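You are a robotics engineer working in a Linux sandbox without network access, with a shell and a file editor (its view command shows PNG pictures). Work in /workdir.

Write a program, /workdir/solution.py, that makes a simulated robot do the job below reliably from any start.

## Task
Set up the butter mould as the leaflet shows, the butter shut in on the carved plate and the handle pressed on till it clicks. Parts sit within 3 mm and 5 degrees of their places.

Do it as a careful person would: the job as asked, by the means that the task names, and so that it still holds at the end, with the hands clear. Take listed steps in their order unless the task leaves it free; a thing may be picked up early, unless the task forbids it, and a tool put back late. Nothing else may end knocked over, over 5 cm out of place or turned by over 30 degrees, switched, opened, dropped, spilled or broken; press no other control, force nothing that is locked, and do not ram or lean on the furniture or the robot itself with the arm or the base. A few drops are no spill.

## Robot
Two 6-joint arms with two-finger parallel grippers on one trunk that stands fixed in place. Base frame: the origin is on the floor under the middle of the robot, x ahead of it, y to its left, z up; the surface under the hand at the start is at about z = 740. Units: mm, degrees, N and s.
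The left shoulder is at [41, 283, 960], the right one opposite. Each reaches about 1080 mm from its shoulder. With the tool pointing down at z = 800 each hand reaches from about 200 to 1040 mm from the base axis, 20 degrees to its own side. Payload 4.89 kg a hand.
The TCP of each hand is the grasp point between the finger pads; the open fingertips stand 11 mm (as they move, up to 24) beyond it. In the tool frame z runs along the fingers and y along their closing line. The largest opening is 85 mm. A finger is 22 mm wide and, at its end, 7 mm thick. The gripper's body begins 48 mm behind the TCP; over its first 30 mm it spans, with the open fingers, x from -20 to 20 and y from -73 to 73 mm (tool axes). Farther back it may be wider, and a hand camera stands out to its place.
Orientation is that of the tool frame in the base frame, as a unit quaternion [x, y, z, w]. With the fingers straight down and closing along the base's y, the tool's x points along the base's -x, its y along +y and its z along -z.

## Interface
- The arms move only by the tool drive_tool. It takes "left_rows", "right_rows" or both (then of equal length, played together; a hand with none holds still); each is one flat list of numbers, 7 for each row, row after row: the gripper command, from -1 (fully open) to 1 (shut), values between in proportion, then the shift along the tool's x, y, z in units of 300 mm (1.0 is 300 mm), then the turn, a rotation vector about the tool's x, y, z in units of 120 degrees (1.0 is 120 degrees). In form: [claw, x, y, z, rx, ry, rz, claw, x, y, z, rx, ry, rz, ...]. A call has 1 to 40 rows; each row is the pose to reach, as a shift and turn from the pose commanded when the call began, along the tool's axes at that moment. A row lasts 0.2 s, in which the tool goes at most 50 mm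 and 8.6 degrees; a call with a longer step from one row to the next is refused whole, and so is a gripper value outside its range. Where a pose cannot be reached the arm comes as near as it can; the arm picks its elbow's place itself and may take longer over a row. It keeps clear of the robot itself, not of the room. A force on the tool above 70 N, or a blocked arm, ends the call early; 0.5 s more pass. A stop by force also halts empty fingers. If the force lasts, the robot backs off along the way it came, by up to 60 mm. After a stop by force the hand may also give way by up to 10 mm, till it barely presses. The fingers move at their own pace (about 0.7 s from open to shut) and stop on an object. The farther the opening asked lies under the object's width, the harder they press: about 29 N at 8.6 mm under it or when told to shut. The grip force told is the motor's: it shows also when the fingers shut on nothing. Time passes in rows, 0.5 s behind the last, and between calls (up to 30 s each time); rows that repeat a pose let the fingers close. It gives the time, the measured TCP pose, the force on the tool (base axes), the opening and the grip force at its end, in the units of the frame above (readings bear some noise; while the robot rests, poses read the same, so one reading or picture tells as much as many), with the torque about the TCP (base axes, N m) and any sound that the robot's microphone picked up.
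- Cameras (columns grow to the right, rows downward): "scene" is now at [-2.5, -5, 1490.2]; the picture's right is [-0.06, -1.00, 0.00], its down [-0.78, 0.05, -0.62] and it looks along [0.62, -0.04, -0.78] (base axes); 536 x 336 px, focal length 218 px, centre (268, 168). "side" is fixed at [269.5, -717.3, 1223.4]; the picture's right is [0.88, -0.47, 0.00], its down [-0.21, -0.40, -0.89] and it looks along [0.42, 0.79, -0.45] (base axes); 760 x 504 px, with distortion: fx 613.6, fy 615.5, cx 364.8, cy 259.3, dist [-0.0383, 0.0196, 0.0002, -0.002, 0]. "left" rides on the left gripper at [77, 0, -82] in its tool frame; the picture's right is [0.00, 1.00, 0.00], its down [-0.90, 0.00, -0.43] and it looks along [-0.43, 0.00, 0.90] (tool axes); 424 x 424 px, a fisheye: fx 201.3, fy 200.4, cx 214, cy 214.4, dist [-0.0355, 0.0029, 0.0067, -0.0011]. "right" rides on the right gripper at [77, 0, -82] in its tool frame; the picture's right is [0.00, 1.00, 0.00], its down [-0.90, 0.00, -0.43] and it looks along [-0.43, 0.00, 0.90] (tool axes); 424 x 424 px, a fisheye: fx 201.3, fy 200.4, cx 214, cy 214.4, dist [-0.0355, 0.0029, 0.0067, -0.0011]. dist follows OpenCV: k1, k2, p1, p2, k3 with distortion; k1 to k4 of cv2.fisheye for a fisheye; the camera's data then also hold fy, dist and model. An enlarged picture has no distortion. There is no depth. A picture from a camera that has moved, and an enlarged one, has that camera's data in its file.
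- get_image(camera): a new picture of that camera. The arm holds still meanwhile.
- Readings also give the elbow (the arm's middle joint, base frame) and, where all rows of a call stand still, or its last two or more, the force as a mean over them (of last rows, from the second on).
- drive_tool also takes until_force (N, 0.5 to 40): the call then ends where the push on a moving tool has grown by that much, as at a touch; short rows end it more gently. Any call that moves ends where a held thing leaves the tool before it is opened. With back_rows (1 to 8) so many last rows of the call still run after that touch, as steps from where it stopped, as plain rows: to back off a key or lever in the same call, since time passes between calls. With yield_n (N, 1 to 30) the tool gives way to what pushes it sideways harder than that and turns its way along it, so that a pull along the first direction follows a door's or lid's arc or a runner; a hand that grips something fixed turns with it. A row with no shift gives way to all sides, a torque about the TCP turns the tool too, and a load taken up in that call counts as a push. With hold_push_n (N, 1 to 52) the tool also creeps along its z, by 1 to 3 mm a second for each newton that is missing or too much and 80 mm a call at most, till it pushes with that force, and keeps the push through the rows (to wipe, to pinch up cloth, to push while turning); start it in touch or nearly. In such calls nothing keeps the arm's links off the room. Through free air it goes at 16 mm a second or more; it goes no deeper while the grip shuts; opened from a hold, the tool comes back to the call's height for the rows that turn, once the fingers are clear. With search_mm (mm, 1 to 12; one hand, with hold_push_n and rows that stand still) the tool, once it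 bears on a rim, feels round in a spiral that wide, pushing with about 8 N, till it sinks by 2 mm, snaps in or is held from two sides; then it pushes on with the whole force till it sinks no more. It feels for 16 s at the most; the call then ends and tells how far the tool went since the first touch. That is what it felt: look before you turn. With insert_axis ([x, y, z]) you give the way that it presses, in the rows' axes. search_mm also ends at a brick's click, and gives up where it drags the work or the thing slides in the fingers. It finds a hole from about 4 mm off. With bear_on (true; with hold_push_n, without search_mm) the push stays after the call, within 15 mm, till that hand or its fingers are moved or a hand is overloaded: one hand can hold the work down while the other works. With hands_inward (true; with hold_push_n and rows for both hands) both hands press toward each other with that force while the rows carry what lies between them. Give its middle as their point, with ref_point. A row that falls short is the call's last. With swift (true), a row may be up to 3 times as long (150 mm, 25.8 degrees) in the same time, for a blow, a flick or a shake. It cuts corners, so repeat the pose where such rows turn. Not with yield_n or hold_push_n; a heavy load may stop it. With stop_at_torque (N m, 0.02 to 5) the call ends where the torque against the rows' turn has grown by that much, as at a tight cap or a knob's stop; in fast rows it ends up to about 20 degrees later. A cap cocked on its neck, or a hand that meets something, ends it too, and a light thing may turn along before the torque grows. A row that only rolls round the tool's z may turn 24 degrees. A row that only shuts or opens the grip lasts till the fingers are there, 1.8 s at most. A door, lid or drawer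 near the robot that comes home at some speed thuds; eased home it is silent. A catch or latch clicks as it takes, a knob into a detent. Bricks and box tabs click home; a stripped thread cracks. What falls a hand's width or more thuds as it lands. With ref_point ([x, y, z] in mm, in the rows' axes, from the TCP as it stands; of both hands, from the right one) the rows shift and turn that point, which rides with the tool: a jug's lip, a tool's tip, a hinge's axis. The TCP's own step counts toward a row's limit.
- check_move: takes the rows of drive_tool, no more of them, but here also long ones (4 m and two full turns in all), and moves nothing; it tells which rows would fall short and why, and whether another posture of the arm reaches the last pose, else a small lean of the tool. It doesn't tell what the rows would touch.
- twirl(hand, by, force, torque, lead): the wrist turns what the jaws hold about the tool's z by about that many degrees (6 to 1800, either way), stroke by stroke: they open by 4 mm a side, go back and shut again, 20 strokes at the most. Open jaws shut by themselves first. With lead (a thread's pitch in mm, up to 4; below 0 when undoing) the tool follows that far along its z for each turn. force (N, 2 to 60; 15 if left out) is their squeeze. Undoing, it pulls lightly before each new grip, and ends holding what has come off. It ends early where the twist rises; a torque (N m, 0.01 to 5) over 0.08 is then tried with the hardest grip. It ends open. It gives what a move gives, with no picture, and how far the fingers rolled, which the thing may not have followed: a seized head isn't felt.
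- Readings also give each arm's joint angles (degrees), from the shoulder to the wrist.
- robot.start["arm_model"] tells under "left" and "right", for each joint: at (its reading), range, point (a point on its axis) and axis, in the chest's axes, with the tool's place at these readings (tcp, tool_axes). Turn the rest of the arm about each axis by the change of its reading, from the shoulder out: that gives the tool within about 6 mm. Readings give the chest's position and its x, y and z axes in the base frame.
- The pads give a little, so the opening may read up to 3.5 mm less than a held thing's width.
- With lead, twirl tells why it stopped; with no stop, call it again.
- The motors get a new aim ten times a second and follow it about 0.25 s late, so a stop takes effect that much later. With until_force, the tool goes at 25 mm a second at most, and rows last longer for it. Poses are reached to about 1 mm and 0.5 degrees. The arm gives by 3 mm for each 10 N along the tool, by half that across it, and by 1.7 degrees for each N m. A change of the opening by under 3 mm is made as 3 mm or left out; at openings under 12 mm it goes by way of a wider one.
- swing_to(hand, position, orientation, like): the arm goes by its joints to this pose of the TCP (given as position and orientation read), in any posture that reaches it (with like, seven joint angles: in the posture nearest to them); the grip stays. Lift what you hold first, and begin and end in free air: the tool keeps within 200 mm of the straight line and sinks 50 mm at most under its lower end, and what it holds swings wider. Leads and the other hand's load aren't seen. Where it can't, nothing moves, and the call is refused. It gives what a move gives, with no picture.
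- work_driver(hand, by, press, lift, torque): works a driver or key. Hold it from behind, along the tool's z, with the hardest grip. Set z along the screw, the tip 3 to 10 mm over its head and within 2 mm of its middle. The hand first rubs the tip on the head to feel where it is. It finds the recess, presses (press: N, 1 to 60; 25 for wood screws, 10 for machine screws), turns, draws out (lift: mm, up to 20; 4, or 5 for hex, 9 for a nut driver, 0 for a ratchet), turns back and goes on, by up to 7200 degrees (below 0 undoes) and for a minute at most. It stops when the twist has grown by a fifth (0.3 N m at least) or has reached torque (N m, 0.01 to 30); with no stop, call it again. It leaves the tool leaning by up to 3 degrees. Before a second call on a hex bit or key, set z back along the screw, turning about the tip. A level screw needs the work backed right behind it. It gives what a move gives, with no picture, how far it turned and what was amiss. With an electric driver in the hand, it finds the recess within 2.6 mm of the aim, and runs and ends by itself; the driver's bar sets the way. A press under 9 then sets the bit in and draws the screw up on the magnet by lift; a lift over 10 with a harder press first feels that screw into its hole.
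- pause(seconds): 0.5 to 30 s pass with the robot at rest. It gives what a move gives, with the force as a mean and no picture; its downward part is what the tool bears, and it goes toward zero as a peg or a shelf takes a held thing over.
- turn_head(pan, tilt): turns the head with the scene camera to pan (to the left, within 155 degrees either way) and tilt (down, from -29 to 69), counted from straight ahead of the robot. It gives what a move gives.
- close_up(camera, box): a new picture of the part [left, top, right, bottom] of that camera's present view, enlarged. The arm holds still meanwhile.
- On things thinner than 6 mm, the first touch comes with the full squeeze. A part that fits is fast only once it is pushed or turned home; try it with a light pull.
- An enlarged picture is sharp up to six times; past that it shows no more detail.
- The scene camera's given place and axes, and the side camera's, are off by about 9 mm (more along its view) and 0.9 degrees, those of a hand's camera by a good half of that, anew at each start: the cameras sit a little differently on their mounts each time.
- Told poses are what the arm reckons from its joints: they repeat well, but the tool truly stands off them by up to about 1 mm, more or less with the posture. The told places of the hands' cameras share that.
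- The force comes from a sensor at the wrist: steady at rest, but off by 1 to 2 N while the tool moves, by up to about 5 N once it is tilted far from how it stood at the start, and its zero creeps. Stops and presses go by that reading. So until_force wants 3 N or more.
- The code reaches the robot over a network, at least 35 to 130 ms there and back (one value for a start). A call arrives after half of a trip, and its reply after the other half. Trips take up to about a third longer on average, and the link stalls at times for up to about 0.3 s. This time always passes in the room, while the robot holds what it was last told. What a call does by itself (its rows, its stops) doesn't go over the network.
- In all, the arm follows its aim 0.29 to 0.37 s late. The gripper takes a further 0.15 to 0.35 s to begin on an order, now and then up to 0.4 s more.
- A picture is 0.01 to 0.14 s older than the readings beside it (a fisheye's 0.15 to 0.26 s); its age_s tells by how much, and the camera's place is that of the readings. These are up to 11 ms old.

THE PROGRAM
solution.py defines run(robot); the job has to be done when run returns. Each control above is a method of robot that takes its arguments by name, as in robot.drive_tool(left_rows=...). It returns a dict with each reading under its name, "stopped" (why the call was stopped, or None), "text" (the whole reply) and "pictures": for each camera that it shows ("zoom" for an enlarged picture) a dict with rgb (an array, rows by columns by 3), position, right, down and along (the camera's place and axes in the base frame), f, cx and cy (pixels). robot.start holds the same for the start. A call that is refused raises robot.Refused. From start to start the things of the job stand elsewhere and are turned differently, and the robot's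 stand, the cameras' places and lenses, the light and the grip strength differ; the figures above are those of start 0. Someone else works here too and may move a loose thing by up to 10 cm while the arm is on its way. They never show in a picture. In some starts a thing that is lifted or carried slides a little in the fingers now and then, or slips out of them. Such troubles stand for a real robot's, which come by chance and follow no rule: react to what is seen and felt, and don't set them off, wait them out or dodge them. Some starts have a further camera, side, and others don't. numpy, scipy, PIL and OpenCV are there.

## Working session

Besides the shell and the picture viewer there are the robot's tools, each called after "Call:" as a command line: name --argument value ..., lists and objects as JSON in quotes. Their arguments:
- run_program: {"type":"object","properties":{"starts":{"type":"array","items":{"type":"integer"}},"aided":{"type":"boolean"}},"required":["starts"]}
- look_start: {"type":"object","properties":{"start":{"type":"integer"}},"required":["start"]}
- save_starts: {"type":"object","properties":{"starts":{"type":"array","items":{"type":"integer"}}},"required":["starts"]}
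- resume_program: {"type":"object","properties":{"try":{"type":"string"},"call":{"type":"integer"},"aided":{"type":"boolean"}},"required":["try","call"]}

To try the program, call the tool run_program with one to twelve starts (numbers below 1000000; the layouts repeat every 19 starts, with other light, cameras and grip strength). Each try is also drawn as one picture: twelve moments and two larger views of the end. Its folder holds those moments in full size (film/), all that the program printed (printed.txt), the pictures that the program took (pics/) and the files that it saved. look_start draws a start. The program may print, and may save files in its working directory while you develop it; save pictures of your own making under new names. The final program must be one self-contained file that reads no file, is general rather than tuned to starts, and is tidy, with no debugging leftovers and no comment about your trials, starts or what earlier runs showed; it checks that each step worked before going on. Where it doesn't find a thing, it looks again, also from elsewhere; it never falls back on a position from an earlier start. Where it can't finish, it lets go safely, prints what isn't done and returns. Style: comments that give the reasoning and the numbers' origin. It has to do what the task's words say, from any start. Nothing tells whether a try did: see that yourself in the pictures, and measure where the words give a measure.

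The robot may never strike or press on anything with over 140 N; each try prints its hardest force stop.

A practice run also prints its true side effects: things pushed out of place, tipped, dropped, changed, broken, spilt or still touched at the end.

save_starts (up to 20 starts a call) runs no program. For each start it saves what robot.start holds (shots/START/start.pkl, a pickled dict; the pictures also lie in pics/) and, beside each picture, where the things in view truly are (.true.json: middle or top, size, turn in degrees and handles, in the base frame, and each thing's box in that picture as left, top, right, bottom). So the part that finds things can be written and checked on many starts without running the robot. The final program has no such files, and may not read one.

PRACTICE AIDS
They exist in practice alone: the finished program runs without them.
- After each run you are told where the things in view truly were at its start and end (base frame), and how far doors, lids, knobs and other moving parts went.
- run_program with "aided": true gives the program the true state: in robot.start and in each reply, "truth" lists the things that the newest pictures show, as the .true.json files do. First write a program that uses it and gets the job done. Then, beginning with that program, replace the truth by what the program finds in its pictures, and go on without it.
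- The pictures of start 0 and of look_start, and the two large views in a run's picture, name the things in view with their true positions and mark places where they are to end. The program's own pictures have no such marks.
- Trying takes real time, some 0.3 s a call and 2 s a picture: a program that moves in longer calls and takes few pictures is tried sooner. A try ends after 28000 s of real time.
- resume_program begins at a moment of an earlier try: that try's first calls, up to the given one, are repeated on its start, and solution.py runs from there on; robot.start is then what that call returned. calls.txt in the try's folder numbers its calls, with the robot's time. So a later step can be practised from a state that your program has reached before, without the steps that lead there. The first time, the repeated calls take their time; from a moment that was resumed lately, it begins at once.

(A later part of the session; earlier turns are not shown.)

```bash
cd /workdir && cat src/c_vision.py
```

```text
# ---------------------------------------------------------------- pictures and model fitting

def camera_axes(picture):
    axes = np.array([picture["right"], picture["down"], picture["along"]]).T
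    return Rotation.from_matrix(axes).as_matrix()


def project(lens, camera, points):
    """Pixels of base-frame points, for a plain or a fisheye lens; far outside for those behind it."""
    x, y, z = (points @ axis - camera[:3, 3] @ axis for axis in camera[:3, :3].T)
    if lens.get("model") == "fisheye":
        radius = np.hypot(x, y) + 1e-9
        theta = np.arctan2(radius, z)
        scale = theta * np.polyval(np.r_[lens["dist"][::-1], 1], theta ** 2) / radius
    else:
        scale = 1 / np.maximum(z, 1e-3)
    return np.stack([x * scale * lens["f"] + lens["cx"], y * scale * lens.get("fy", lens["f"]) + lens["cy"]], -1)


def sample(image, pixels, how=cv2.INTER_LINEAR):
    return cv2.remap(image, pixels.astype(np.float32), None, how, borderMode=cv2.BORDER_REPLICATE)


def blur(image, sigma):
    return cv2.GaussianBlur(image, (0, 0), sigma)


def contrast_image(rgb):
    """Brightness and two colour ratios; shadows leave the ratios alone, so real edges count more."""
    r, g, b = cv2.split(blur(rgb.astype(np.float32), 0.8))
    light = (r + g + b) / 3
    gain = 150 / (light + 30)
    return cv2.merge([light, blur((r - g) * gain, 0.6) * 1.5, blur(((r + g) / 2 - b) * gain, 0.6)])


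def edge_field(image, sigma, floor):
    """Edge direction as (cos, sin) of its doubled angle; the length saturates above this contrast."""
    smooth = blur(image, sigma)
    gx, gy = (cv2.Sobel(smooth, -1, dx, 1 - dx, scale=sigma / 8) for dx in (1, 0))
    xx, yy, xy = dot(gx, gx), dot(gy, gy), dot(gx, gy)
    return cv2.merge([xx - yy, 2 * xy]) / (xx + yy + floor ** 2)[..., None]


def whitest(rgb):
    """What a camera takes for white: the slab fills over 3 % of a picture, and wood and butter lack blue."""
    colours = rgb[::3, ::3].reshape(-1, 3)
    return np.median(colours[colours.min(1) >= np.percentile(colours.min(1), 97)], 0)


class View:
    """An undistorted picture, the place of its camera, the hand that was in it, and its white."""

    def __init__(self, picture, camera, hand=(), white=None):
        self.lens, self.camera, self.hand = picture, camera, list(hand)
        self.rgb = picture["rgb"]
        self.white = whitest(self.rgb) if white is None else white
        self.image = contrast_image(self.rgb)
        self.fields, self.tints = {}, {}

    @property
    def eye(self):
        return self.camera[:3, 3]

    def pixels(self, points):
        return project(self.lens, self.camera, points)

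    def inside(self, pixels, margin=3):
        (height, width), u, v = self.rgb.shape[:2], pixels[..., 0], pixels[..., 1]
        return (u > margin) & (v > margin) & (u < width - 1 - margin) & (v < height - 1 - margin)

    def scale(self, point):
        """Pixels to the mm at this point."""
        return self.lens["f"] / max(20.0, (point - self.eye) @ self.camera[:3, 2])

    def field(self, sigma):
        sigma = float(np.clip(round(sigma), 1, 6))
        if sigma not in self.fields:
            self.fields[sigma] = edge_field(self.image, sigma, 2.5)
        return self.fields[sigma]

    def tint(self, colour):
        """How well each pixel matches the colour, from 0 to 1."""
        if colour not in self.tints:
            r, g, b = cv2.split(np.log(blur(self.rgb.astype(np.float32), 1.0) / self.white + 0.01))
            # Where the picture is overexposed, red is the first to be cut off, and may truly be stronger.
            r = np.where(self.rgb[..., 0] > 245, np.maximum(r, g + colour[0][0]), r)
            miss = sum(((value - np.clip(value, *span)) / slack) ** 2
                       for value, span, slack in zip((r - g, b - g, g), colour, (0.05, 0.09, 0.25)))
            self.tints[colour] = np.exp(-miss).astype(np.float32)
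        return self.tints[colour]

    def only(self, colour):
        """The same view with no edges but those about this colour."""
        view = copy.copy(self)
        view.image, view.fields = cv2.merge([100 * self.tint(colour)] * 3), {}
        return view

    @cached_property
    def rays(self):
        """For each pixel, how far it looks to the right and down."""
        rows, columns = np.indices(self.rgb.shape[:2], np.float32)
        return np.float32([columns - self.lens["cx"], rows - self.lens["cy"]]) / np.float32(self.lens["f"])

    @cached_property
    def unhindered(self):
        """1 for the pixels that look past the hand."""
        rays = cv2.resize(np.dstack([*self.rays, np.ones_like(self.rays[0])]), (50, 50))
        free = ~hidden(self.hand, apply(self.camera, 300 * rays.reshape(-1, 3)), self.eye, 1.0)
        return cv2.resize(free.reshape(50, 50).astype(np.float32), self.rgb.shape[1::-1])

    def shows(self, points, others=()):
        """Which of the points are in the picture and not hidden."""
        return (self.inside(self.pixels(points)) & ~hidden(others, points, self.eye, -0.5)
                & ~hidden(self.hand, points, self.eye, 1.0))

    def edges(self, shape, T, others=()):
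        """The shape's edge samples that show: points, their normals in the picture, which are outline."""
        s = shape.samples
        points = apply(T, s[:, :3])
        along, n1, n2 = (s[:, i:i + 3] @ T[:3, :3].T for i in (3, 6, 9))
        ray = unit(self.eye - points)
        f1, f2 = dot(n1, ray), dot(n2, ray)
        outline = (f1 > 0) != (f2 > 0)
        # A crease beside a face seen at a glancing angle merges with the outline next to it.
        keep = outline | ((np.minimum(f1, f2) > 0.2) & (s[:, 13] == 0))
        # A rounded edge shows where the ray grazes it, or as a crease half way round it.
        graze = unit(np.cross(along, ray))
        out = np.where(outline[:, None], graze * np.sign(dot(graze, n1 + n2))[:, None], unit(n1 + n2))
        points += s[:, 12:13] * (out - n1 - n2)
        keep &= self.inside(self.pixels(points))
        points, along, out, outline = points[keep], along[keep], out[keep], outline[keep]
        keep = self.shows(points, others) & ~hidden([(shape, T)], points + 1.3 * out, self.eye, 0)
        points = points[keep]
        tangent = unit(self.pixels(points + along[keep]) - self.pixels(points))
        return points, tangent[:, ::-1] * (-1, 1), outline[keep]

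    def find_edges(self, pixels, normals, reach):
        """Offset (pixels) and contrast of the best edge within reach across each expected one."""
        step = max(0.5, reach / 24)
        offsets = np.arange(-np.ceil(reach / step) - 2, np.ceil(reach / step) + 2.5) * step
        line = pixels[:, None] + offsets[:, None] * normals[:, None]
        tangent = normals[:, None, ::-1] * (-1, 1)
        profile = sum(sample(self.image, line + k * tangent) for k in (-3, -1.5, 0, 1.5, 3)) / 5
        slope = np.linalg.norm(profile[:, 2:] - profile[:, :-2], axis=2) / (2 * step)
        before, here, after = slope[:, :-2], slope[:, 1:-1], slope[:, 2:]
        offsets = offsets[2:-2]
        merit = np.sqrt(here) * np.exp(-(offsets / reach) ** 2) * ((here >= before) & (here > after))
        best = np.arange(len(pixels)), merit.argmax(1)
        a, b, c = before[best], here[best], after[best]
        vertex = np.clip(0.5 * (a - c) / np.minimum(a - 2 * b + c, -1e-6), -1, 1)
        return offsets[best[1]] + vertex * step, b * (merit[best] > 0)

    def misfit(self, shape, T, others, reach):
        """For each edge sample: point, gradient, offset (mm) to the edge seen, weight, outline or not.

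        The gradient tells how the offset shrinks as the point moves."""
        points, normals, outline = self.edges(shape, T, others)
        if not len(points):
            return points, points, *np.zeros((2, 0)), outline
        pixels, scale = self.pixels(points), self.scale(T[:3, 3])
        offset, contrast = self.find_edges(pixels, normals, max(2.0, reach * scale))
        gradient = np.stack([dot(self.pixels(points + 0.1 * axis) - pixels, normals)
                             for axis in np.eye(3)], 1) / (0.1 * scale)
        # Grain and wood figure give slopes of 1 to 2 levels a pixel, a true edge 3 and far more.
        weight = np.clip((contrast - 1) / 2, 0, 1)
        return points, gradient, offset / scale, weight, outline


def robust(offset, weight, outline, reach):
    """Least-squares weights: creases are less exact than outlines, and far offsets are other edges."""
    return weight * np.where(outline, 1, 0.3) / (1 + (offset / (0.3 * reach)) ** 2) ** 2


def edge_scores(views, shape, T, others, moves, sigma):
    """For each small move (shift and rotation vector in base axes), how well the edges match the blurred pictures'."""
    total, count = np.zeros(len(moves)), 0.0
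    for view in views:
        points, normals, outline = view.edges(shape, T, others)
        if len(points):
            thin = slice(None, None, 1 + len(points) // 120)
            points, (nx, ny), weight = points[thin], normals[thin].T, np.where(outline[thin], 1, 0.4)
            pixels = view.pixels(points + moves[:, None, :3] + np.cross(moves[:, None, 3:], points - T[:3, 3]))
            found = sample(view.field(sigma * view.scale(T[:3, 3])), pixels)
            total += (dot(found, np.c_[nx * nx - ny * ny, 2 * nx * ny]) * view.inside(pixels)) @ weight
            count += weight.sum()
    return total / (count + 5)


def slide(views, shape, T, others, directions, reach, step=2.0):
    """Tries all shifts along two directions; gives the best edge score and its pose."""
    span = np.arange(-reach, reach + 0.1, step)
    shifts = grid(span, span) @ np.array(directions)
    scores = edge_scores(views, shape, T, others, np.c_[shifts, 0 * shifts], 0.4 * step)
    scores -= 0.05 * np.linalg.norm(shifts, axis=1) / reach
    return scores.max(), moved(T, shifts[scores.argmax()])


def fit_flat(views, shape, T, others=()):
    """The pose of a thing that lies level, within 60 mm and about 5 degrees of T."""
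    _, T = max((slide(views, shape, T @ pose(R=turn(Z, yaw)), others, (X, Y), 60, 4) for yaw in (-3, 0, 3)),
               key=lambda pair: pair[0])
    return fit(views, shape, T, others, freedom=(9, 9, 0.1, 0.02, 0.02, 3), reach=6)


def home_in(views, shape, T, others):
    """Betters a rough pose: tries moves at random, each round about the best of the round before."""
    chance, spread = np.random.default_rng(0), np.diag(np.r_[4, 4, 5, np.radians([8, 8, 8])] ** 2)
    for sigma in (2.0, 1.5, 1.2, 1.0, 0.8):
        moves = chance.multivariate_normal(np.zeros(6), spread, 600)
        best = moves[np.argsort(edge_scores(views, shape, T, others, moves, sigma))[-20:]]
        move, spread = best.mean(0), np.cov(best.T) + 0.1 * spread
        T = pose(T[:3, 3] + move[:3], twist(move)[:3, :3] @ T[:3, :3])
    return T


def evidence(views, shape, T, others=(), within=0.7):
    """The share of the outline that lies on picture edges, and a count of all edges for and against."""
    found, outlined, count = 0.0, 0, 0.0
    for view in views:
        _, _, offset, weight, outline = view.misfit(shape, T, others, 2 * within)
        miss = np.abs(offset) / max(within, 1 / view.scale(T[:3, 3]))
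        found, outlined = found + weight[outline & (miss < 1)].sum(), outlined + outline.sum()
        count += (1.7 * weight * np.exp(-miss ** 2) - 0.7) @ np.where(outline, 1, 0.5)
    return found / max(outlined, 15), count


def support(views, shape, T, others=(), within=0.7):
    return evidence(views, shape, T, others, within)[0]


def colour_match(views, kind, T, others=()):
    """How well the colour where the part should show is its own, from 0 to 1."""
    points, values = apply(T, kind.shape.core), []
    for view in views:
        shown = points[view.shows(points, others)]
        if len(shown):
            values += list(sample(view.tint(kind.colour), view.pixels(shown)[None])[0])
    return sum(values) / max(len(values), 5)


def certainty(views, kind, T, others):
    """Up to 1.3; under 0.85 the part is not there. Gloss and shade can spoil the colour, so it counts less."""
    return support(views, kind.shape, T, others) + 0.3 * colour_match(views, kind, T, others)


def fit(views, shape, T, others=(), freedom=(20, 20, 20, 20, 20, 20), reach=5.0, axes=None):
    """Draws the shape onto the pictures' edges (Gauss-Newton) and gives its pose.

    freedom: the expected errors of T along and about its own or the given axes, in mm and degrees."""
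    basis = np.kron(np.eye(2), np.eye(3) if axes is None else T[:3, :3].T @ axes)
    stiffness = basis / np.r_[freedom[:3], np.radians(freedom[3:])] ** 2 @ basis.T
    start = T
    for reach in np.geomspace(reach, 1.0, 9):
        H, b = stiffness.copy(), -stiffness @ untwist(inv(start) @ T)
        for view in views:
            points, gradient, offset, weight, outline = view.misfit(shape, T, others, reach)
            gradient = gradient @ T[:3, :3]
            J = np.c_[gradient, np.cross(into(T, points), gradient)]
            weighted = J.T * robust(offset, weight, outline, reach) / (0.6 * reach) ** 2
            H, b = H + weighted @ J, b + weighted @ offset
        T = T @ twist(np.linalg.solve(H, b))
    return T


def fit_mount(views, slab):
    """Finds how a hand camera sits on its mount, and the level slab's pose, from views of the slab."""
    told, masks = [view.camera for view in views], [view.only(WHITE) for view in views]
    # Expected errors: 5 mm (10 along the view) and 0.6 degrees for the mount; the slab is level.
    stiffness = np.diag(1 / np.r_[5, 5, 10, [0.01] * 3, 30, 30, 30, 1e-5, 1e-5, 0.2] ** 2)
    x = np.zeros(12)
    for reach in np.r_[np.geomspace(45, 1, 18), 1]:
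        H, b = stiffness.copy(), -stiffness @ x
        T = slab @ twist(x[6:])
        # From afar the edges of the racks would pass for the slab's, so at first only white counts.
        for view, camera in zip(masks if reach > 5 else views, told):
            view.camera = camera @ twist(x[:6])
            points, gradient, offset, weight, outline = view.misfit(SLAB, T, (), reach)
            J = []
            for frame, sign in ((view.camera, -1), (T, 1)):
                local = sign * gradient @ frame[:3, :3]
                J += [local, np.cross(into(frame, points), local)]
            J = np.hstack(J)
            weighted = J.T * robust(offset, weight, outline, reach) / (0.6 * reach) ** 2
            H, b = H + weighted @ J, b + weighted @ offset
        x += np.linalg.solve(H, b)
    return twist(x[:6]), slab @ twist(x[6:])


# ---------------------------------------------------------------- searching pictures for a part

STOREY = 38 / 3     # mm; the tops of table, board, racks and slab are about this far above each other
CELLS = 2           # to a storey; rounded to these, a pose is within the 4 mm that home_in can make up for
CELL = STOREY / CELLS


def buried(things, points):
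    """How deep each point lies in any of these things, and not in a groove or slot of theirs."""
    hollows = [(HOLLOWS[shape], T) for shape, T in things if shape in HOLLOWS]
    return np.minimum(depth_in(things, points), -depth_in(hollows, points))


class Lattice:
    """What several views tell of each point of a block of space: edges by their direction, and colour."""

    def __init__(self, views, others, corner, size):
        self.views, self.size, self.known, self.count = [], size, {}, 0
        # z runs slowest, so that a shift of the whole lattice is a slice of its flat array.
        layer = corner + CELL * grid([0], np.arange(size[1]), np.arange(size[0]))[:, ::-1]
        self.taken = np.ravel([buried(others, layer + z * CELL * Z) > CELL for z in range(size[2])])
        for view in views:
            free, scale = view.unhindered, view.scale(layer.mean(0) + 30 * Z)
            pixels = np.array([view.pixels(layer + z * CELL * Z) for z in range(size[2])], np.float32)
            seen = (sample(free, pixels) > 0.5) & view.inside(pixels)
            # The edges of what is known already would pass for those of the part that is sought.
            fresh = np.ones_like(free)
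            for shape, T in others:
                for pixel in view.pixels(view.edges(shape, T, [thing for thing in others if thing[0] is not shape])[0]):
                    cv2.circle(fresh, np.round(pixel).astype(int), round(2.5 * scale), 0, -1)
            self.count += seen.astype(np.float32)
            self.views.append((view, np.where(seen[..., None], pixels + 0.5, -1).astype(np.int16),
                               view.field(scale) * fresh[..., None], 2 * round(0.6 * CELL * scale) + 1))

    def agreed(self, images, chance):
        """Up to 100 where all views that see a point show a thing there; below 0 where few do."""
        total = sum(cv2.remap(image, pixels, None, cv2.INTER_NEAREST)
                    for image, (_, pixels, _, _) in zip(images, self.views))
        share = total / np.maximum(self.count, 1)
        return (50 * (share ** 2 - chance) * np.minimum(self.count, 2)).astype(np.int16).ravel()

    def colour(self, colour):
        """A part can't be inside another thing, however much the leaflet's drawings look like it."""
        return np.where(self.taken, np.int16(-300), self.agreed([view.tint(colour) for view, *_ in self.views], 0.5))

    def edges(self, directions):
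        """For each direction, the edges that run about that way."""
        keys = np.round(2.4 * directions / np.abs(directions).max(1, keepdims=True)).astype(int)
        keys = [max(tuple(a), tuple(b)) for a, b in zip(keys.tolist(), (-keys).tolist())]
        for key in set(keys) - set(self.known):
            images = []
            for view, _, field, spread in self.views:
                x, y, z = np.float32(key @ view.camera[:3, :3])
                u, v = x - view.rays[0] * z, y - view.rays[1] * z
                match = (field[..., 0] * (v * v - u * u) - field[..., 1] * 2 * u * v) / (u * u + v * v + 1e-6)
                images.append(cv2.dilate(np.maximum(match, 0), np.ones((spread, spread))))
            self.known[key] = self.agreed(images, 0.2)
        return [self.known[key] for key in keys]

    def index(self, points):
        """Where in the flat arrays these offsets from the corner lie."""
        return (np.round(points / CELL).astype(int) @ (1, self.size[0], self.size[0] * self.size[1])).tolist()


@cache
def attitudes(kind, tilt):
    """The ways that a part can be turned up to this tilt, in steps that move its ends by two cells."""
    step = min(15, np.degrees(2 * CELL / np.linalg.norm(kind.shape.points, axis=1).max()))
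    angles = [(yaw, -rise, roll) for rise in np.linspace(0, 90, round(90 / step) + 1)
              for roll in ([0] if kind.round else range(0, 360, 15))
              for yaw in np.arange(0, 360 if rise else 180, step / max(np.cos(np.radians(rise)), 0.01))]
    turns = Rotation.from_euler("ZYX", angles, degrees=True).as_matrix()
    if kind.round:
        return np.vstack([turns @ turn(Y, 90), turns @ turn(Y, -90)])
    return turns[turns[:, 2, 2] > np.cos(np.radians(tilt)) - 1e-6]


def candidates(views, kind, others, foot, radius, levels=1, tilt=180):
    """Rough poses of a part, the likeliest first. Its lowest point is within the radius of the foot,
    on that level or one of the next higher ones."""
    shape, turns = kind.shape, attitudes(kind, tilt)
    half, span = int(np.linalg.norm(shape.points, axis=1).max() / CELL) + 1, 2 * int(radius / CELL) + 1
    width, height = span + 2 * half, int(np.ptp(turns[:, 2] @ shape.hull.T, axis=1).max() / CELL) + 2
    corner = foot - CELL * (width // 2) * (X + Y)
    lattice = Lattice(views, others, corner, (width, width, CELLS * levels + height))
    colour, eye = lattice.colour(kind.colour), unit(np.mean([view.eye for view in views], 0) - foot)
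    # Each sample stands for about 7 mm of edge, and the colour counts as much as 140 mm of it.
    samples = shape.samples[np.diff(np.cumsum(shape.lengths) // 7, prepend=0) > 0]
    points, along, n1, n2 = (samples[:, i:i + 3] for i in (0, 3, 6, 9))
    directions, which = np.unique(np.round(along, 3), axis=0, return_inverse=True)
    core, found = shape.core[np.linspace(0, len(shape.core) - 1, 20).astype(int)], []
    for R in turns:
        f1, f2 = n1 @ (eye @ R), n2 @ (eye @ R)
        shown = (np.maximum(f1, f2) > 0.1) & (np.abs(along @ (eye @ R)) < 0.95)
        shown &= (samples[:, 13] == 0) | (np.minimum(f1, f2) < 0.1)
        middle = np.array([half * CELL, half * CELL, -(shape.hull @ R[2]).min()])
        edges = lattice.edges(directions @ R.T)
        score = np.zeros((levels, span * width), np.int16)
        for channel, at in zip([edges[i] for i in which[shown]] + [colour] * len(core),
                               lattice.index(np.vstack([points[shown], core]) @ R.T + middle)):
            score += channel[at:at + CELLS * levels * width ** 2].reshape(levels, -1)[:, :span * width]
        score = score.reshape(levels, span, width)[..., :span]
        level, y, x = np.unravel_index(score.argmax(), score.shape)
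        found.append((score[level, y, x], pose(corner + middle + CELL * np.array([x, y, CELLS * level]), R)))
    taken = []
    for _, T in sorted(found, key=lambda pair: -pair[0]):
        if not any(kind.alike(T, U, 12, 20) for U in taken):
            taken.append(T)
            yield T


def sticks_in(shape, T, others, slack=4.5):
    """Whether the part would run through something."""
    return (np.mean(buried(others, apply(T, shape.core)) > slack / 2) > 0.08
            or buried(others, apply(T, shape.points)).max() > slack)


def would_rest(shape, T, others, slack=4.5):
    """Whether the part's centre of mass is over what it touches. On the steep leaflet there are only drawings."""
    points, centre = apply(T, shape.points), apply(T, shape.core.mean(0))
    ground = [thing for thing in others if thing[0] is not LEAFLET]
    touching = points[depth_in(ground, points) > -slack, :2].astype(np.float32)
    return len(touching) > 0 and cv2.pointPolygonTest(cv2.convexHull(touching), centre[:2], True) > -slack


def best_views(views, point, count=3):
    """The views that show this point largest."""
    showing = [view for view in views if view.inside(view.pixels(point), 25) and view.shows(point[None])[0]]
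    return sorted(showing, key=lambda view: -view.scale(point))[:count]


def locate(views, kind, guesses, others):
    """Fits the part at the first guesses; gives the poses that the pictures bear out, the best first."""
    shape, found, enough = kind.shape, [], 40
    for tried, T in enumerate(T for T in itertools.islice(guesses, 300) if not sticks_in(shape, T, others, 10)):
        near = best_views(views, T[:3, 3])
        T = fit(near, shape, home_in(near, shape, T, others), others, reach=3)
        (share, count), colour = evidence(near, shape, T, others), colour_match(near, kind, T, others)
        # It may lean on something that has itself been moved, so a want of support only calls for more proof.
        rests = would_rest(shape, T, others)
        if share + 0.3 * colour > (0.75 if rests else 1.05) and colour > 0.3 and not sticks_in(shape, T, others):
            found.append((count * share * colour * (1 if rests else 0.6), T))
            # A part fitted the wrong way up can have 80 % of its outline on edges, but hardly 90.
            enough = min(enough, 4 if share > 0.9 and count > 120 else 24)
        if tried >= enough:
            break
    ranked = [T for _, T in sorted(found, key=lambda pair: -pair[0])]
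    return [T for i, T in enumerate(ranked) if all(np.linalg.norm((T - U)[:3, 3]) > 20 for U in ranked[:i])]
```

```bash
cd /workdir && cat src/d_hand.py src/e_plan.py
```

```text
# ---------------------------------------------------------------- one hand

APPROACH = 50       # mm back along the fingers before and after a grip; the deepest grip is 22
RELEASE = 14        # mm by which the fingers open to let go
# High up before its own shoulder, a hand is clear of the table and of the other arm's work.
PARKING = {1: (450, 400, 1100), -1: (450, -400, 1100)}


class Trouble(Exception):
    """A step that did not work."""


class Arm:
    """The arm's kinematics, to tell beforehand whether a pose can be held with room to spare."""

    def __init__(self, start, name):
        model = start["arm_model"][name]
        chest = pose(start["chest position"], np.array(start["chest axes"]).T)
        used = np.linalg.norm(model["axis"], axis=1) > 0.5
        self.axes = unit(np.array(model["axis"])[used] @ chest[:3, :3].T)
        self.points = apply(chest, model["point"])[used]
        self.tool = chest @ pose(model["tcp"], Rotation.from_matrix(np.array(model["tool_axes"]).T).as_matrix())
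        self.at, self.limits = np.array(model["at"])[used], np.array(model["range"])[used]
        self.known = {}

    def forward(self, angles):
        """The tool's pose, and each joint's point and axis."""
        T, points, axes = np.eye(4), [], []
        turns = Rotation.from_rotvec(self.axes * np.radians(angles - self.at)[:, None]).as_matrix()
        for point, axis, R in zip(self.points, self.axes, turns):
            points.append(apply(T, point))
            axes.append(T[:3, :3] @ axis)
            T = T @ pose(point - R @ point, R)
        return T @ self.tool, np.array(points), np.array(axes)

    def outward(self, T):
        """The level direction from the shoulder to this pose."""
        return unit((T[:3, 3] - self.points[1]) * (1, 1, 0))

    def solve(self, goal):
        """Joint angles for the goal in the posture of the start, or None."""
        angles = self.at
        for target in line(self.tool, goal, 150, 30) + [goal] * 6:
            T, points, axes = self.forward(angles)
            error = np.r_[(target - T)[:3, 3] / 300, untwist(target @ inv(T))[3:]]
            J = np.c_[np.cross(axes, T[:3, 3] - points) / 300, axes].T
            angles = angles + np.degrees(np.linalg.solve(J.T @ J + 1e-3 * np.eye(6), J.T @ error))
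        return angles if np.linalg.norm(error) < 0.005 else None

    def knuckles(self, goal):
        """Middles of the wrist's housings with the tool at the goal; None if that is out of easy reach."""
        key = tuple(np.round(np.r_[goal[:3, 3] / 6, goal[:3, 1] * 20, goal[:3, 2] * 20]))
            self.known[key], angles = None, self.solve(goal)
            # 12 degrees short of a straight elbow leave 6 mm of reach to spare. Near half a turn of yaw,
            # a small correction could send the wrist all the way round.
            if (angles is not None and 25 < angles[4] < 155 and abs(yaw_of(goal)) < 165
                    and (angles > self.limits[:, 0] + 12).all() and (angles < self.limits[:, 1] - 12).all()):
                _, points, axes = self.forward(angles)
                wrist = points[4] + axes[4] * ((points[5] - points[4]) @ axes[4])
                knuckles = np.array([0.25 * points[2] + 0.75 * points[3], points[3], points[4], wrist])
                # Nearer than this to the line of the shoulders, the robot stops short of its own body.
                if np.linalg.norm((knuckles - self.points[1])[:, [0, 2]], axis=1).min() > 230:
                    self.known[key] = knuckles


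class Hand:
    """One arm with its gripper and camera."""

    def __init__(self, robot, name):
        self.robot, self.name = robot, name
        self.side = 1 if name == "left" else -1
        self.arm = Arm(robot.start, name)
        # The part in the fingers, its pose in the tool's frame, and its width between the pads.
        self.load, self.held, self.width = None, None, 0
        self.read(robot.start)
        self.aim, self.asked, self.at_rest = self.pose, 85, True
        self.lens = robot.start["pictures"][name]
        self.told_mount = inv(self.pose) @ pose(self.lens["position"], camera_axes(self.lens))
        self.mount, self.white, self.slab = self.told_mount, None, None

    def read(self, reply):
        def get(key):
            return np.array(reply[f"{self.name}_{key}"], float)

        self.reply = reply
        self.pose = pose(get("position"), Rotation.from_quat(get("orientation")).as_matrix())
        self.gap, self.squeeze = float(get("finger_gap")), float(get("finger_force"))
        # After a stop, or short of a pose that is out of reach, the robot counts on from where it is.
        if reply.get("stopped") or "out of reach" in reply.get("text", ""):
            self.aim = self.pose
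        if self.load:
            self.load.T = self.pose @ self.held
            if not self.holds():
                part, self.load = self.load, None
                raise Trouble(f"the {part.kind.name} slipped out of the fingers")

    def holds(self):
        """Whether the part is between the fingers; with pads that give, the gap reads up to 3.5 mm under its width."""
        return self.gap > self.width - 4.5 and self.squeeze > 0.7

    def rows(self, poses):
        """The rows for these poses; they count from the pose last commanded."""
        claw = np.clip(1 - 2 * self.asked / 85, -1, 1)
        steps = [untwist(inv(self.aim) @ T) for T in poses]
        return [float(v) for x in steps for v in (claw, *x[:3] / 300, *np.degrees(x[3:]) / 120)]

    def drive(self, poses, **options):
        """Runs through the poses; tells whether something stopped the hand on the way."""
        self.at_rest = False
        while poses:
            poses = line(self.aim, poses[0]) + poses[1:]
            # A call takes 40 rows, and a rotation vector is only of use well under half a turn.
            count = next((i for i, T in enumerate(poses[:40]) if apart(self.aim, T)[1] > 150), 40)
            batch, poses = poses[:count], poses[count:]
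            reply = self.robot.drive_tool(**{f"{self.name}_rows": self.rows(batch)}, **options)
            self.aim = batch[-1]
            self.read(reply)
            if reply["stopped"]:
                return True
        return False

    def can_follow(self, *goals):
        """Asks the robot, which also knows where its own body and its other arm are."""
        poses = [T for a, b in zip((self.aim, *goals), goals) for T in line(a, b, 300, 50)]
        return "fall short" not in self.robot.check_move(**{f"{self.name}_rows": self.rows(poses)})["text"]

    def go(self, *goals, step=45.0, rest=True):
        """A move through free air; with rest, the arm stands still enough for a picture at its end."""
        for retries in range(3, -1, -1):
            # The repeat of each goal keeps the arm from cutting the corner.
            legs = [line(a, b, step) + [b] for a, b in zip((self.aim, *goals), goals)]
            if not self.drive([T for leg in legs for T in leg] + [goals[-1]] * (2 if rest else 0)):
                break
            # The robot also reports a loss when the thing only shifts in the fingers.
            if not retries or "left the tool" not in self.reply["stopped"]:
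                raise Trouble(f"the {self.name} hand was stopped on its way")
            goals = goals[np.argmin([min(sum(apart(self.pose, T)) for T in leg) for leg in legs]):]
        distance, degrees = apart(self.pose, goals[-1])
        if distance > 12 or degrees > 5:
            self.aim = self.pose
            raise Trouble(f"the {self.name} hand could not get to its place")
        if rest:
            # The arm ignores up to 1 mm of its aim; more than that is an error left by a stop.
            self.aim = self.aim @ twist(untwist(inv(self.aim) @ self.pose) * (1 if distance > 1 else 0.5))
            self.at_rest = True

    def feel(self, *goals, newtons, step=3.0):
        """Goes by the goals till it meets this force; tells whether it was stopped."""
        return self.drive([T for a, b in zip((self.aim, *goals), goals) for T in line(a, b, step, 1.5) + [b]],
                          until_force=newtons)

    def grip(self, gap):
        self.asked = gap
        # The first finger to touch may nudge the thing, which the robot takes for losing it.
        for _ in range(3):
            if not self.drive([self.aim]):
                break

    def grip_softly(self, span):
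        """Butter pushes back with 2.3 N for each mm of the gap, and dents from 7 N on; 2 to 4 N hold it well.

        A long closing may overshoot on so soft a thing. So the fingers come up to it in two of their shortest
        steps (2.7 mm are made as 3), aimed 2.5 mm under its span. If it turns and gives, they begin anew."""
        for _ in range(8):
            self.grip(span + 3.5)
            self.grip(self.gap - 2.7)
            self.grip(self.gap - 2.7)
            span = self.gap + self.squeeze / 2.3
            if self.squeeze > 1.5 or span < self.width - 4:
                break

    def let_go(self):
        self.load = None
        self.grip(min(85, self.gap + RELEASE))
        self.go(backed(self.aim, APPROACH), step=20, rest=False)

    def settle(self):
        """Lets the arm come to rest, as a picture is up to 0.26 s older than its readings."""
        if not self.at_rest:
            self.read(self.robot.pause(seconds=0.5))
            self.at_rest = True

    def view(self, points, mount=None):
        """An enlarged picture that takes in these points."""
        self.settle()
        mount = self.mount if mount is None else mount
        pixels = project(self.lens, self.pose @ mount, points)
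        # Past 60 degrees off the axis an undistorted picture is stretched beyond use.
        size = np.array(self.lens["rgb"].shape[1::-1])
        low = np.clip(pixels.min(0), 0.1 * size, 0.8 * size)
        high = np.clip(pixels.max(0), low + 0.1 * size, 0.9 * size)
        picture = self.robot.close_up(camera=self.name, box=[int(v) for v in (*low, *high)])["pictures"]["zoom"]
        # The camera's axes are told ten times finer than the tool's.
        tool = pose(self.pose[:3, 3], camera_axes(picture) @ self.told_mount[:3, :3].T)
        self.pose = tool
        return View(picture, tool @ mount, [(gripper(round(self.gap), False), tool)], self.white)


# ---------------------------------------------------------------- planning

LIFT = 30           # mm straight up after a grip, which clears the racks
HOVER = 22          # mm over the first possible touch, in case the part has slid down in the fingers
CLEARANCE = 1.5     # mm between the fingers and what is not to be gripped; the arm is true to about 1
SLACK = 6           # mm that a part may be let go higher than planned, if it sits deeper in the fingers


class Room:
    """The (shape, pose) things that a hand and its load have to keep clear of."""

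    def __init__(self, things):
        self.things = things
        self.clouds = [apply(T, shape.points) for shape, T in things]
        self.bounds = [(cloud.min(0) - (6, 6, 200), cloud.max(0) + 6) for cloud in self.clouds]

    def touches(self, shape, T, margin):
        """Convex solids overlap only where an edge of one runs through the other."""
        cloud = apply(T, shape.points)
        low, high = cloud.min(0) - margin, cloud.max(0) + margin
        for thing, theirs, (a, b) in zip(self.things, self.clouds, self.bounds):
            if (a < high).all() and (b > low).all():
                mine = cloud[((cloud > a - margin) & (cloud < b + margin)).all(1)]
                theirs = theirs[((theirs > low) & (theirs < high)).all(1)]
                if (depth_in([thing], mine) > -margin).any() or (depth_in([(shape, T)], theirs) > -margin).any():
                    return True
        return False

    def admits(self, hand, T):
        """Whether the arm reaches the pose with its wrist (62 mm about each housing) in free air,
        and not under the other hand."""
        knuckles = hand.arm.knuckles(T)
        return (knuckles is not None and depth_in(self.things, knuckles).max() < -62 - 10
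                and np.linalg.norm((knuckles - PARKING[-hand.side])[:, :2], axis=1).min() > 220)

    def route(self, hand, goal):
        """Waypoints to the goal, as low as is safe, since what slips out should not fall far."""
        # The fingers open or close on the way, and grow longer as they close.
        fingers = {gripper(round(hand.gap)), gripper(round(hand.gap if hand.load else hand.asked))}

        def free(a, b, margin):
            poses = [T for T in line(a, b, 15, 6) if min(apart(T, end)[0] for end in (hand.aim, goal)) > 20]
            return not any(any(self.touches(shape, T, margin) for shape in fingers) or hand.load
                           and self.touches(hand.load.kind.shape, T @ hand.held, 1.4 * margin) for T in poses)

        def aloft(T, z, inward):
            """Over T; nearer to the shoulder where the arm is too short for that."""
            tries = (moved(T, (z - T[2, 3]) * Z - d * hand.arm.outward(T)) for d in range(inward, 200, 10))
            return next((U for U in tries if hand.arm.knuckles(U) is not None), T)

        if not hand.load and free(hand.aim, goal, 10):
            return [goal]
        # Margins for the ways up, across and down. Close beside something the upright ones have to be narrow,
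        # and where the hand is all but touching, straight up is still the best way out.
        margins = (10, 10, 10), (0.5, 10, 0.5), (-30, 10, 0.5)
        for margins, rise, inward in itertools.product(margins, range(0, 260, 20), (0, 60)):
            z = max(hand.aim[2, 3], goal[2, 3]) + rise
            way = [hand.aim, aloft(hand.aim, z, inward), aloft(goal, z, inward), goal]
            if all(map(free, way, way[1:], margins)):
                return way[1:]
        raise Trouble(f"the {hand.name} hand has no clear way")


@cache
def grasps(kind, grip):
    """The ways to hold a part by one pair of faces: tool poses in its frame, and a cost for a poor hold."""
    shape, frame = kind.shape, turn(Z, grip.about_z) @ turn(X, grip.about_x)
    axis, plane, span = frame[:, 1], frame.T[[0, 2]], np.arange(-150, 151)

    def solid(offset):
        points = grid(span, span) @ plane + (grip.middle + offset) * axis
        return depth_in([(shape, np.eye(4))], points).reshape(len(span), -1) > 0

    faces = solid(1.2 - grip.width / 2) & solid(grip.width / 2 - 1.2)
    wider = solid(-3 - grip.width / 2) | solid(grip.width / 2 + 3)
    # Each point stands for 5.5 mm2. The pad's rim alone is no hold, and its last row stays free,
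    # since in a deeper grip the palm hides a wall's far end.
    pad = grid(np.linspace(-9.6, 9.6, 8), [0], np.arange(-1, -24, -2.0))
    tools, costs = [], []
    for degrees in range(0, 360, 6):
        R = frame @ turn(Y, degrees)
        across, _, deep = np.abs(shape.points @ R).max(0)
        tips = grid(np.arange(-(across // 9), across // 9 + 1) * 9, [grip.middle],
                    np.arange(-(deep // 2), deep // 2 + 1) * 2) @ R.T
        touch, blocked = (mask[tuple(np.round((tips[:, None] + points @ R.T) @ plane.T - span[0]).astype(int).T)].T
                          for mask, points in ((faces, pad), (wider, pad + 2 * Z)))
        good = ((touch.sum(1) > 5) & touch[:, np.abs(pad[:, 0]) < 5].any(1)
                & ~touch[:, pad[:, 2] < -22].any(1) & ~blocked.any(1))
        tips, touch = tips[good], touch[good]
        contact = touch @ pad / touch.sum(1)[:, None]
        # A hold far from the centre of mass lets the part turn between the pads.
        lever = np.linalg.norm(np.cross(tips + contact @ R.T - shape.core.mean(0), axis), axis=1)
        cost = 2 * np.exp(-5.5 * touch.sum(1) / 200) + (lever / (15 if kind.soft else 50)) ** 2 + contact[:, 2] / 200
        for flip in (np.eye(3), turn(Z, 180)):
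            tools += [pose(tip - tip_reach(grip.width) * R[:, 2], R @ flip) for tip in tips]
            costs += list(cost)
    return np.array(tools), np.array(costs)


def steps_to_upright(kind, up):
    """How many times a part with this side up has to be set down before it stands as in the mould.

    The fingers can't span its length, so it is only ever turned about y or z, a quarter at a time."""
    if (abs(up[2]) if kind.soft else up[2]) > 0.75:
        return 0
    return 1 if (up[2] > -0.5 if kind.round else abs(up[0]) > 0.75) else 2


def resting_side(kind, up):
    """The side that comes up when a part held with this side up is let go on a flat top."""
    return max((rest @ R for rest in kind.rests for R in kind.likenesses), key=lambda side: side @ up)


@dataclass
class Transfer:
    """One pick and place: to the seat, or else to a free spot, to turn the part over or fetch it nearer."""
    hand: Hand
    to_seat: bool
    pick: np.ndarray     # the tool's pose
    held: np.ndarray     # the part's pose in the tool's frame
    up: np.ndarray       # the side of the part that is to end up on top
    roll: float          # degrees by which the pads meet the part askew
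    width: float         # of the part between the pads, once they lie flat on it
    span: float          # of the part along the closing line, as it lies
    opening: int


class Planner:
    """Finds the cheapest transfers that take a part at pose T to its seat, or a step toward that."""

    def __init__(self, kind, T, seat, room, spots, may_fetch=True):
        self.kind, self.T, self.seat, self.room, self.spots = kind, T, seat, room, spots
        self.may_fetch = may_fetch

    def leads_on(self, T, hands, may_fetch):
        """Whether there would be a transfer with the part at this other pose."""
        return any(Planner(self.kind, T, self.seat, self.room, self.spots, may_fetch).transfers(hands))

    def aims(self, up, by_edges, roll):
        """(to the seat or not, the side to end on top, the cost of the steps still to come)."""
        kind, steps = self.kind, steps_to_upright(self.kind, up)
        # With a finger under one edge it can only be set down on the other, and tips flat when let go.
        fetch = [(False, up if by_edges else resting_side(kind, up), 3.5 + 2.5 * steps)] if self.may_fetch else []
        if by_edges:
            return fetch
        sides = [Z, resting_side(kind, X), resting_side(kind, -X)] + ([] if kind.round else [-Z])
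        return ([(True, side, 0) for side in ([Z, -Z] if kind.soft else [Z]) if not roll]
                + [(False, side, 2.5 + 2.5 * steps_to_upright(kind, side))
                   for side in sides if steps_to_upright(kind, side) < steps] + fetch)

    def options(self):
        """(cost, the part's pose, the tool's in its frame, width, roll, aim), the cheapest first."""
        kind, found = self.kind, []
        variants = [(self.T @ pose(R=spin), 0, grip) for grip in kind.grips
                    for spin in (kind.likenesses if kind.round else [np.eye(3)])]
        if self.may_fetch and not kind.round:
            # The pads may have to meet a tilted part askew. That is too unsure a hold for the seat,
            # and by more than 16 degrees they would squeeze it out.
            variants += [(self.T, roll, grip) for grip in kind.grips for roll in (-16, -8, 8, 16)]
        for T, roll, grip in variants:
            tools, poor = grasps(kind, grip)
            # Askew, one face lies lower, and its finger has to reach that much deeper.
            tools = tools @ pose((0, 0, grip.width / 2 * np.sin(np.radians(abs(roll)))))
            tools[:, :3] = Rotation.from_rotvec(np.radians(roll) * tools[:, :3, 0]).as_matrix() @ tools[:, :3]

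            def lean(up, spare):
                """The tool's lean with this side of the part up; endless where it reaches far under the part."""
                local = up @ tools[:, :3]
                lowest = local[:, 3] + (local[:, :3] @ gripper(grip.width).hull.T).min(1)
                clear = (lowest > (kind.shape.points @ up).min() + spare) & (np.abs(local[:, 1]) < 0.6)
                return np.where(clear, np.degrees(np.arccos(np.clip(-local[:, 2], -1, 1))), np.inf)

            picking = lean(T[2, :3], -8)
            # With the camera toward the robot the wrist is in the middle of its range.
            base = poor + abs(roll) / 10 + 0.5 * (picking / 30) ** 2 + 0.15 * tools[:, :3, 0] @ T[0, :3]
            for to_seat, up, extra in self.aims(T[2, :3], grip.about_x % 90, roll):
                placing = lean(up, CLEARANCE)
                cost = base + extra + (1.2 if to_seat else 0.2) * (placing / 30) * (placing / 30 + 0.4)
                usable = (picking < 63) & (placing < (41 if to_seat else 63))
                found += [(cost[i], T, tools[i], grip.width, roll, to_seat, up) for i in np.flatnonzero(usable)]
        return sorted(found, key=lambda option: option[0])

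    def can_release(self, tool, width):
        return not any(self.room.touches(gripper(round(width) + wider), backed(tool, d), CLEARANCE)
                       for wider, d in ((RELEASE, 0), (0, 0), (RELEASE, 25), (RELEASE, APPROACH)))

    def fall(self, place, width, most):
        """How far above its place the tool has to stop for the fingers to open freely; None if too far."""
        return next((rise for rise in range(most + 1) if self.can_release(moved(place, rise * Z), width)), None)

    def goals(self, hand, to_seat, up, held, width, start, slack=0):
        """Poses of the part in which the hand that holds it so can set it down; the handiest first."""
        kind, G = self.kind, inv(held)
        if to_seat:
            groups = [[T for T in (self.seat @ pose(R=R) for R in kind.likenesses) if T[2, :3] @ up > 0.9]]
        else:
            foot = (kind.shape.points @ up).min()
            groups = ([pose(spot - foot * Z, turn(Z, a) @ swing(up, Z)) for a in range(0, 360, 30)]
                      for spot in self.spots)
        for group in groups:
            for T in sorted(group, key=lambda T: abs(yaw_of(T @ G)) + 0.6 * abs(yaw_of(T @ G) - yaw_of(start))):
                low, high = moved(T @ G, to_seat * kind.fall * Z), moved(T @ G, (to_seat * kind.entry + HOVER) * Z)
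                # A plan keeps some reach to spare, since the part never sits in the fingers quite as planned.
                spare = 2 * (SLACK - slack) * hand.arm.outward(high)
                if (self.can_release(moved(low, slack * Z), width)
                        and self.room.admits(hand, low) and self.room.admits(hand, moved(high, spare))):
                    yield T

    def transfers(self, hands):
        shape = self.kind.shape
        itself, fits_in_hand = Room([(shape, np.eye(4))]), {}
        for _, T, G, width, roll, to_seat, up in self.options():
            pick, span = T @ G, round(np.ptp(shape.points @ G[:3, 1])) if roll else width
            if G.tobytes() not in fits_in_hand:
                fits_in_hand[G.tobytes()] = not itself.touches(gripper(span + 3), G, -0.5)
            if not fits_in_hand[G.tobytes()] or self.room.touches(gripper(span), pick, CLEARANCE):
                continue
            able = [hand for hand in hands
                    if all(self.room.admits(hand, U) for U in (pick, backed(pick, APPROACH), moved(pick, LIFT * Z)))]
            openings = (opening for opening in (min(85, span + 24), span + 10) if span + 10 <= opening <= 85
                        and not any(self.room.touches(gripper(opening), backed(pick, d), 1.5) for d in (0, 25, 50)))
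            opening = next(openings, None) if able else None
            for hand in able if opening else ():
                if next(self.goals(hand, to_seat, up, inv(G), width, pick), None) is not None:
                    yield Transfer(hand, to_seat, pick, inv(G), up, roll, width, span, opening)

    def pushes(self, hands):
        """(hand, the tool's pose behind the part, the part's shift) for all that shut fingers could do."""
        shape, T, fingers = self.kind.shape, self.T, gripper(0)
        centre, itself = apply(T, shape.core.mean(0)), Room([(shape, T)])
        heading = np.degrees(np.arctan2(*T[1::-1, np.argmin(np.abs(T[2, :2]))]))
        heights = (apply(T, shape.hull)[:, 2].min() + 5, centre[2] - 2)
        # Upright; leaning back for more reach; leaning to either side, to get in beside something tall.
        leans = np.eye(3), turn(Y, -35), turn(X, -25), turn(X, 25)
        for lean, way, yaw, z in itertools.product(leans, range(0, 360, 45), (0, 90), heights):
            way, R = turn(Z, heading + way) @ X, lean @ tool_down((heading + way + yaw + 90) % 180 - 90)
            behind = (pose((*centre[:2], z) - back * way - tip_reach(0) * R[:, 2], R) for back in range(10, 120, 2))
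            start = next((U for U in behind if not itself.touches(fingers, U, 5)), None)
            if start is None or any(self.room.touches(fingers, backed(start, d), CLEARANCE) for d in (0, 25, APPROACH)):
                continue
            able = [hand for hand in hands if all(self.room.admits(hand, backed(start, d)) for d in (0, APPROACH))]
            for distance in range(10, 90, 10):
                end = moved(start, (distance + 6) * way)
                able = [hand for hand in able if self.room.admits(hand, end)]
                if not able or self.room.touches(fingers, end, CLEARANCE):
                    break
                if distance in (20, 40, 80):
                    yield able[0], start, distance * way

    def shoves(self, hands):
        """First the shortest pushes along a free way that lead to a transfer. Then any toward a free spot
        that meet no more than a rack or the board, since a part that leans on these rides up on them."""
        def free(shift, things):
            return (np.linalg.norm((self.T[:3, 3] + shift - self.seat[:3, 3])[:2]) < 300 and not any(
                sticks_in(self.kind.shape, moved(self.T, share * shift), things) for share in np.linspace(0, 1, 9)))

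        @cache
        def helps(*shift):
            return free(np.array(shift), self.room.things) and self.leads_on(moved(self.T, shift), hands, True)

        pushes = sorted(self.pushes(hands), key=lambda push: np.linalg.norm(push[2]).round())
        yield from (push for push in pushes if helps(*push[2]))
        loose = [thing for thing in self.room.things if thing[0] not in (BOARD, *RACKS)]
        target = (*self.spots, self.seat[:3, 3])[0]
        pushes.sort(key=lambda push: np.linalg.norm(self.T[:3, 3] + push[2] - target))
        yield from (push for push in pushes if free(push[2], loose))
```

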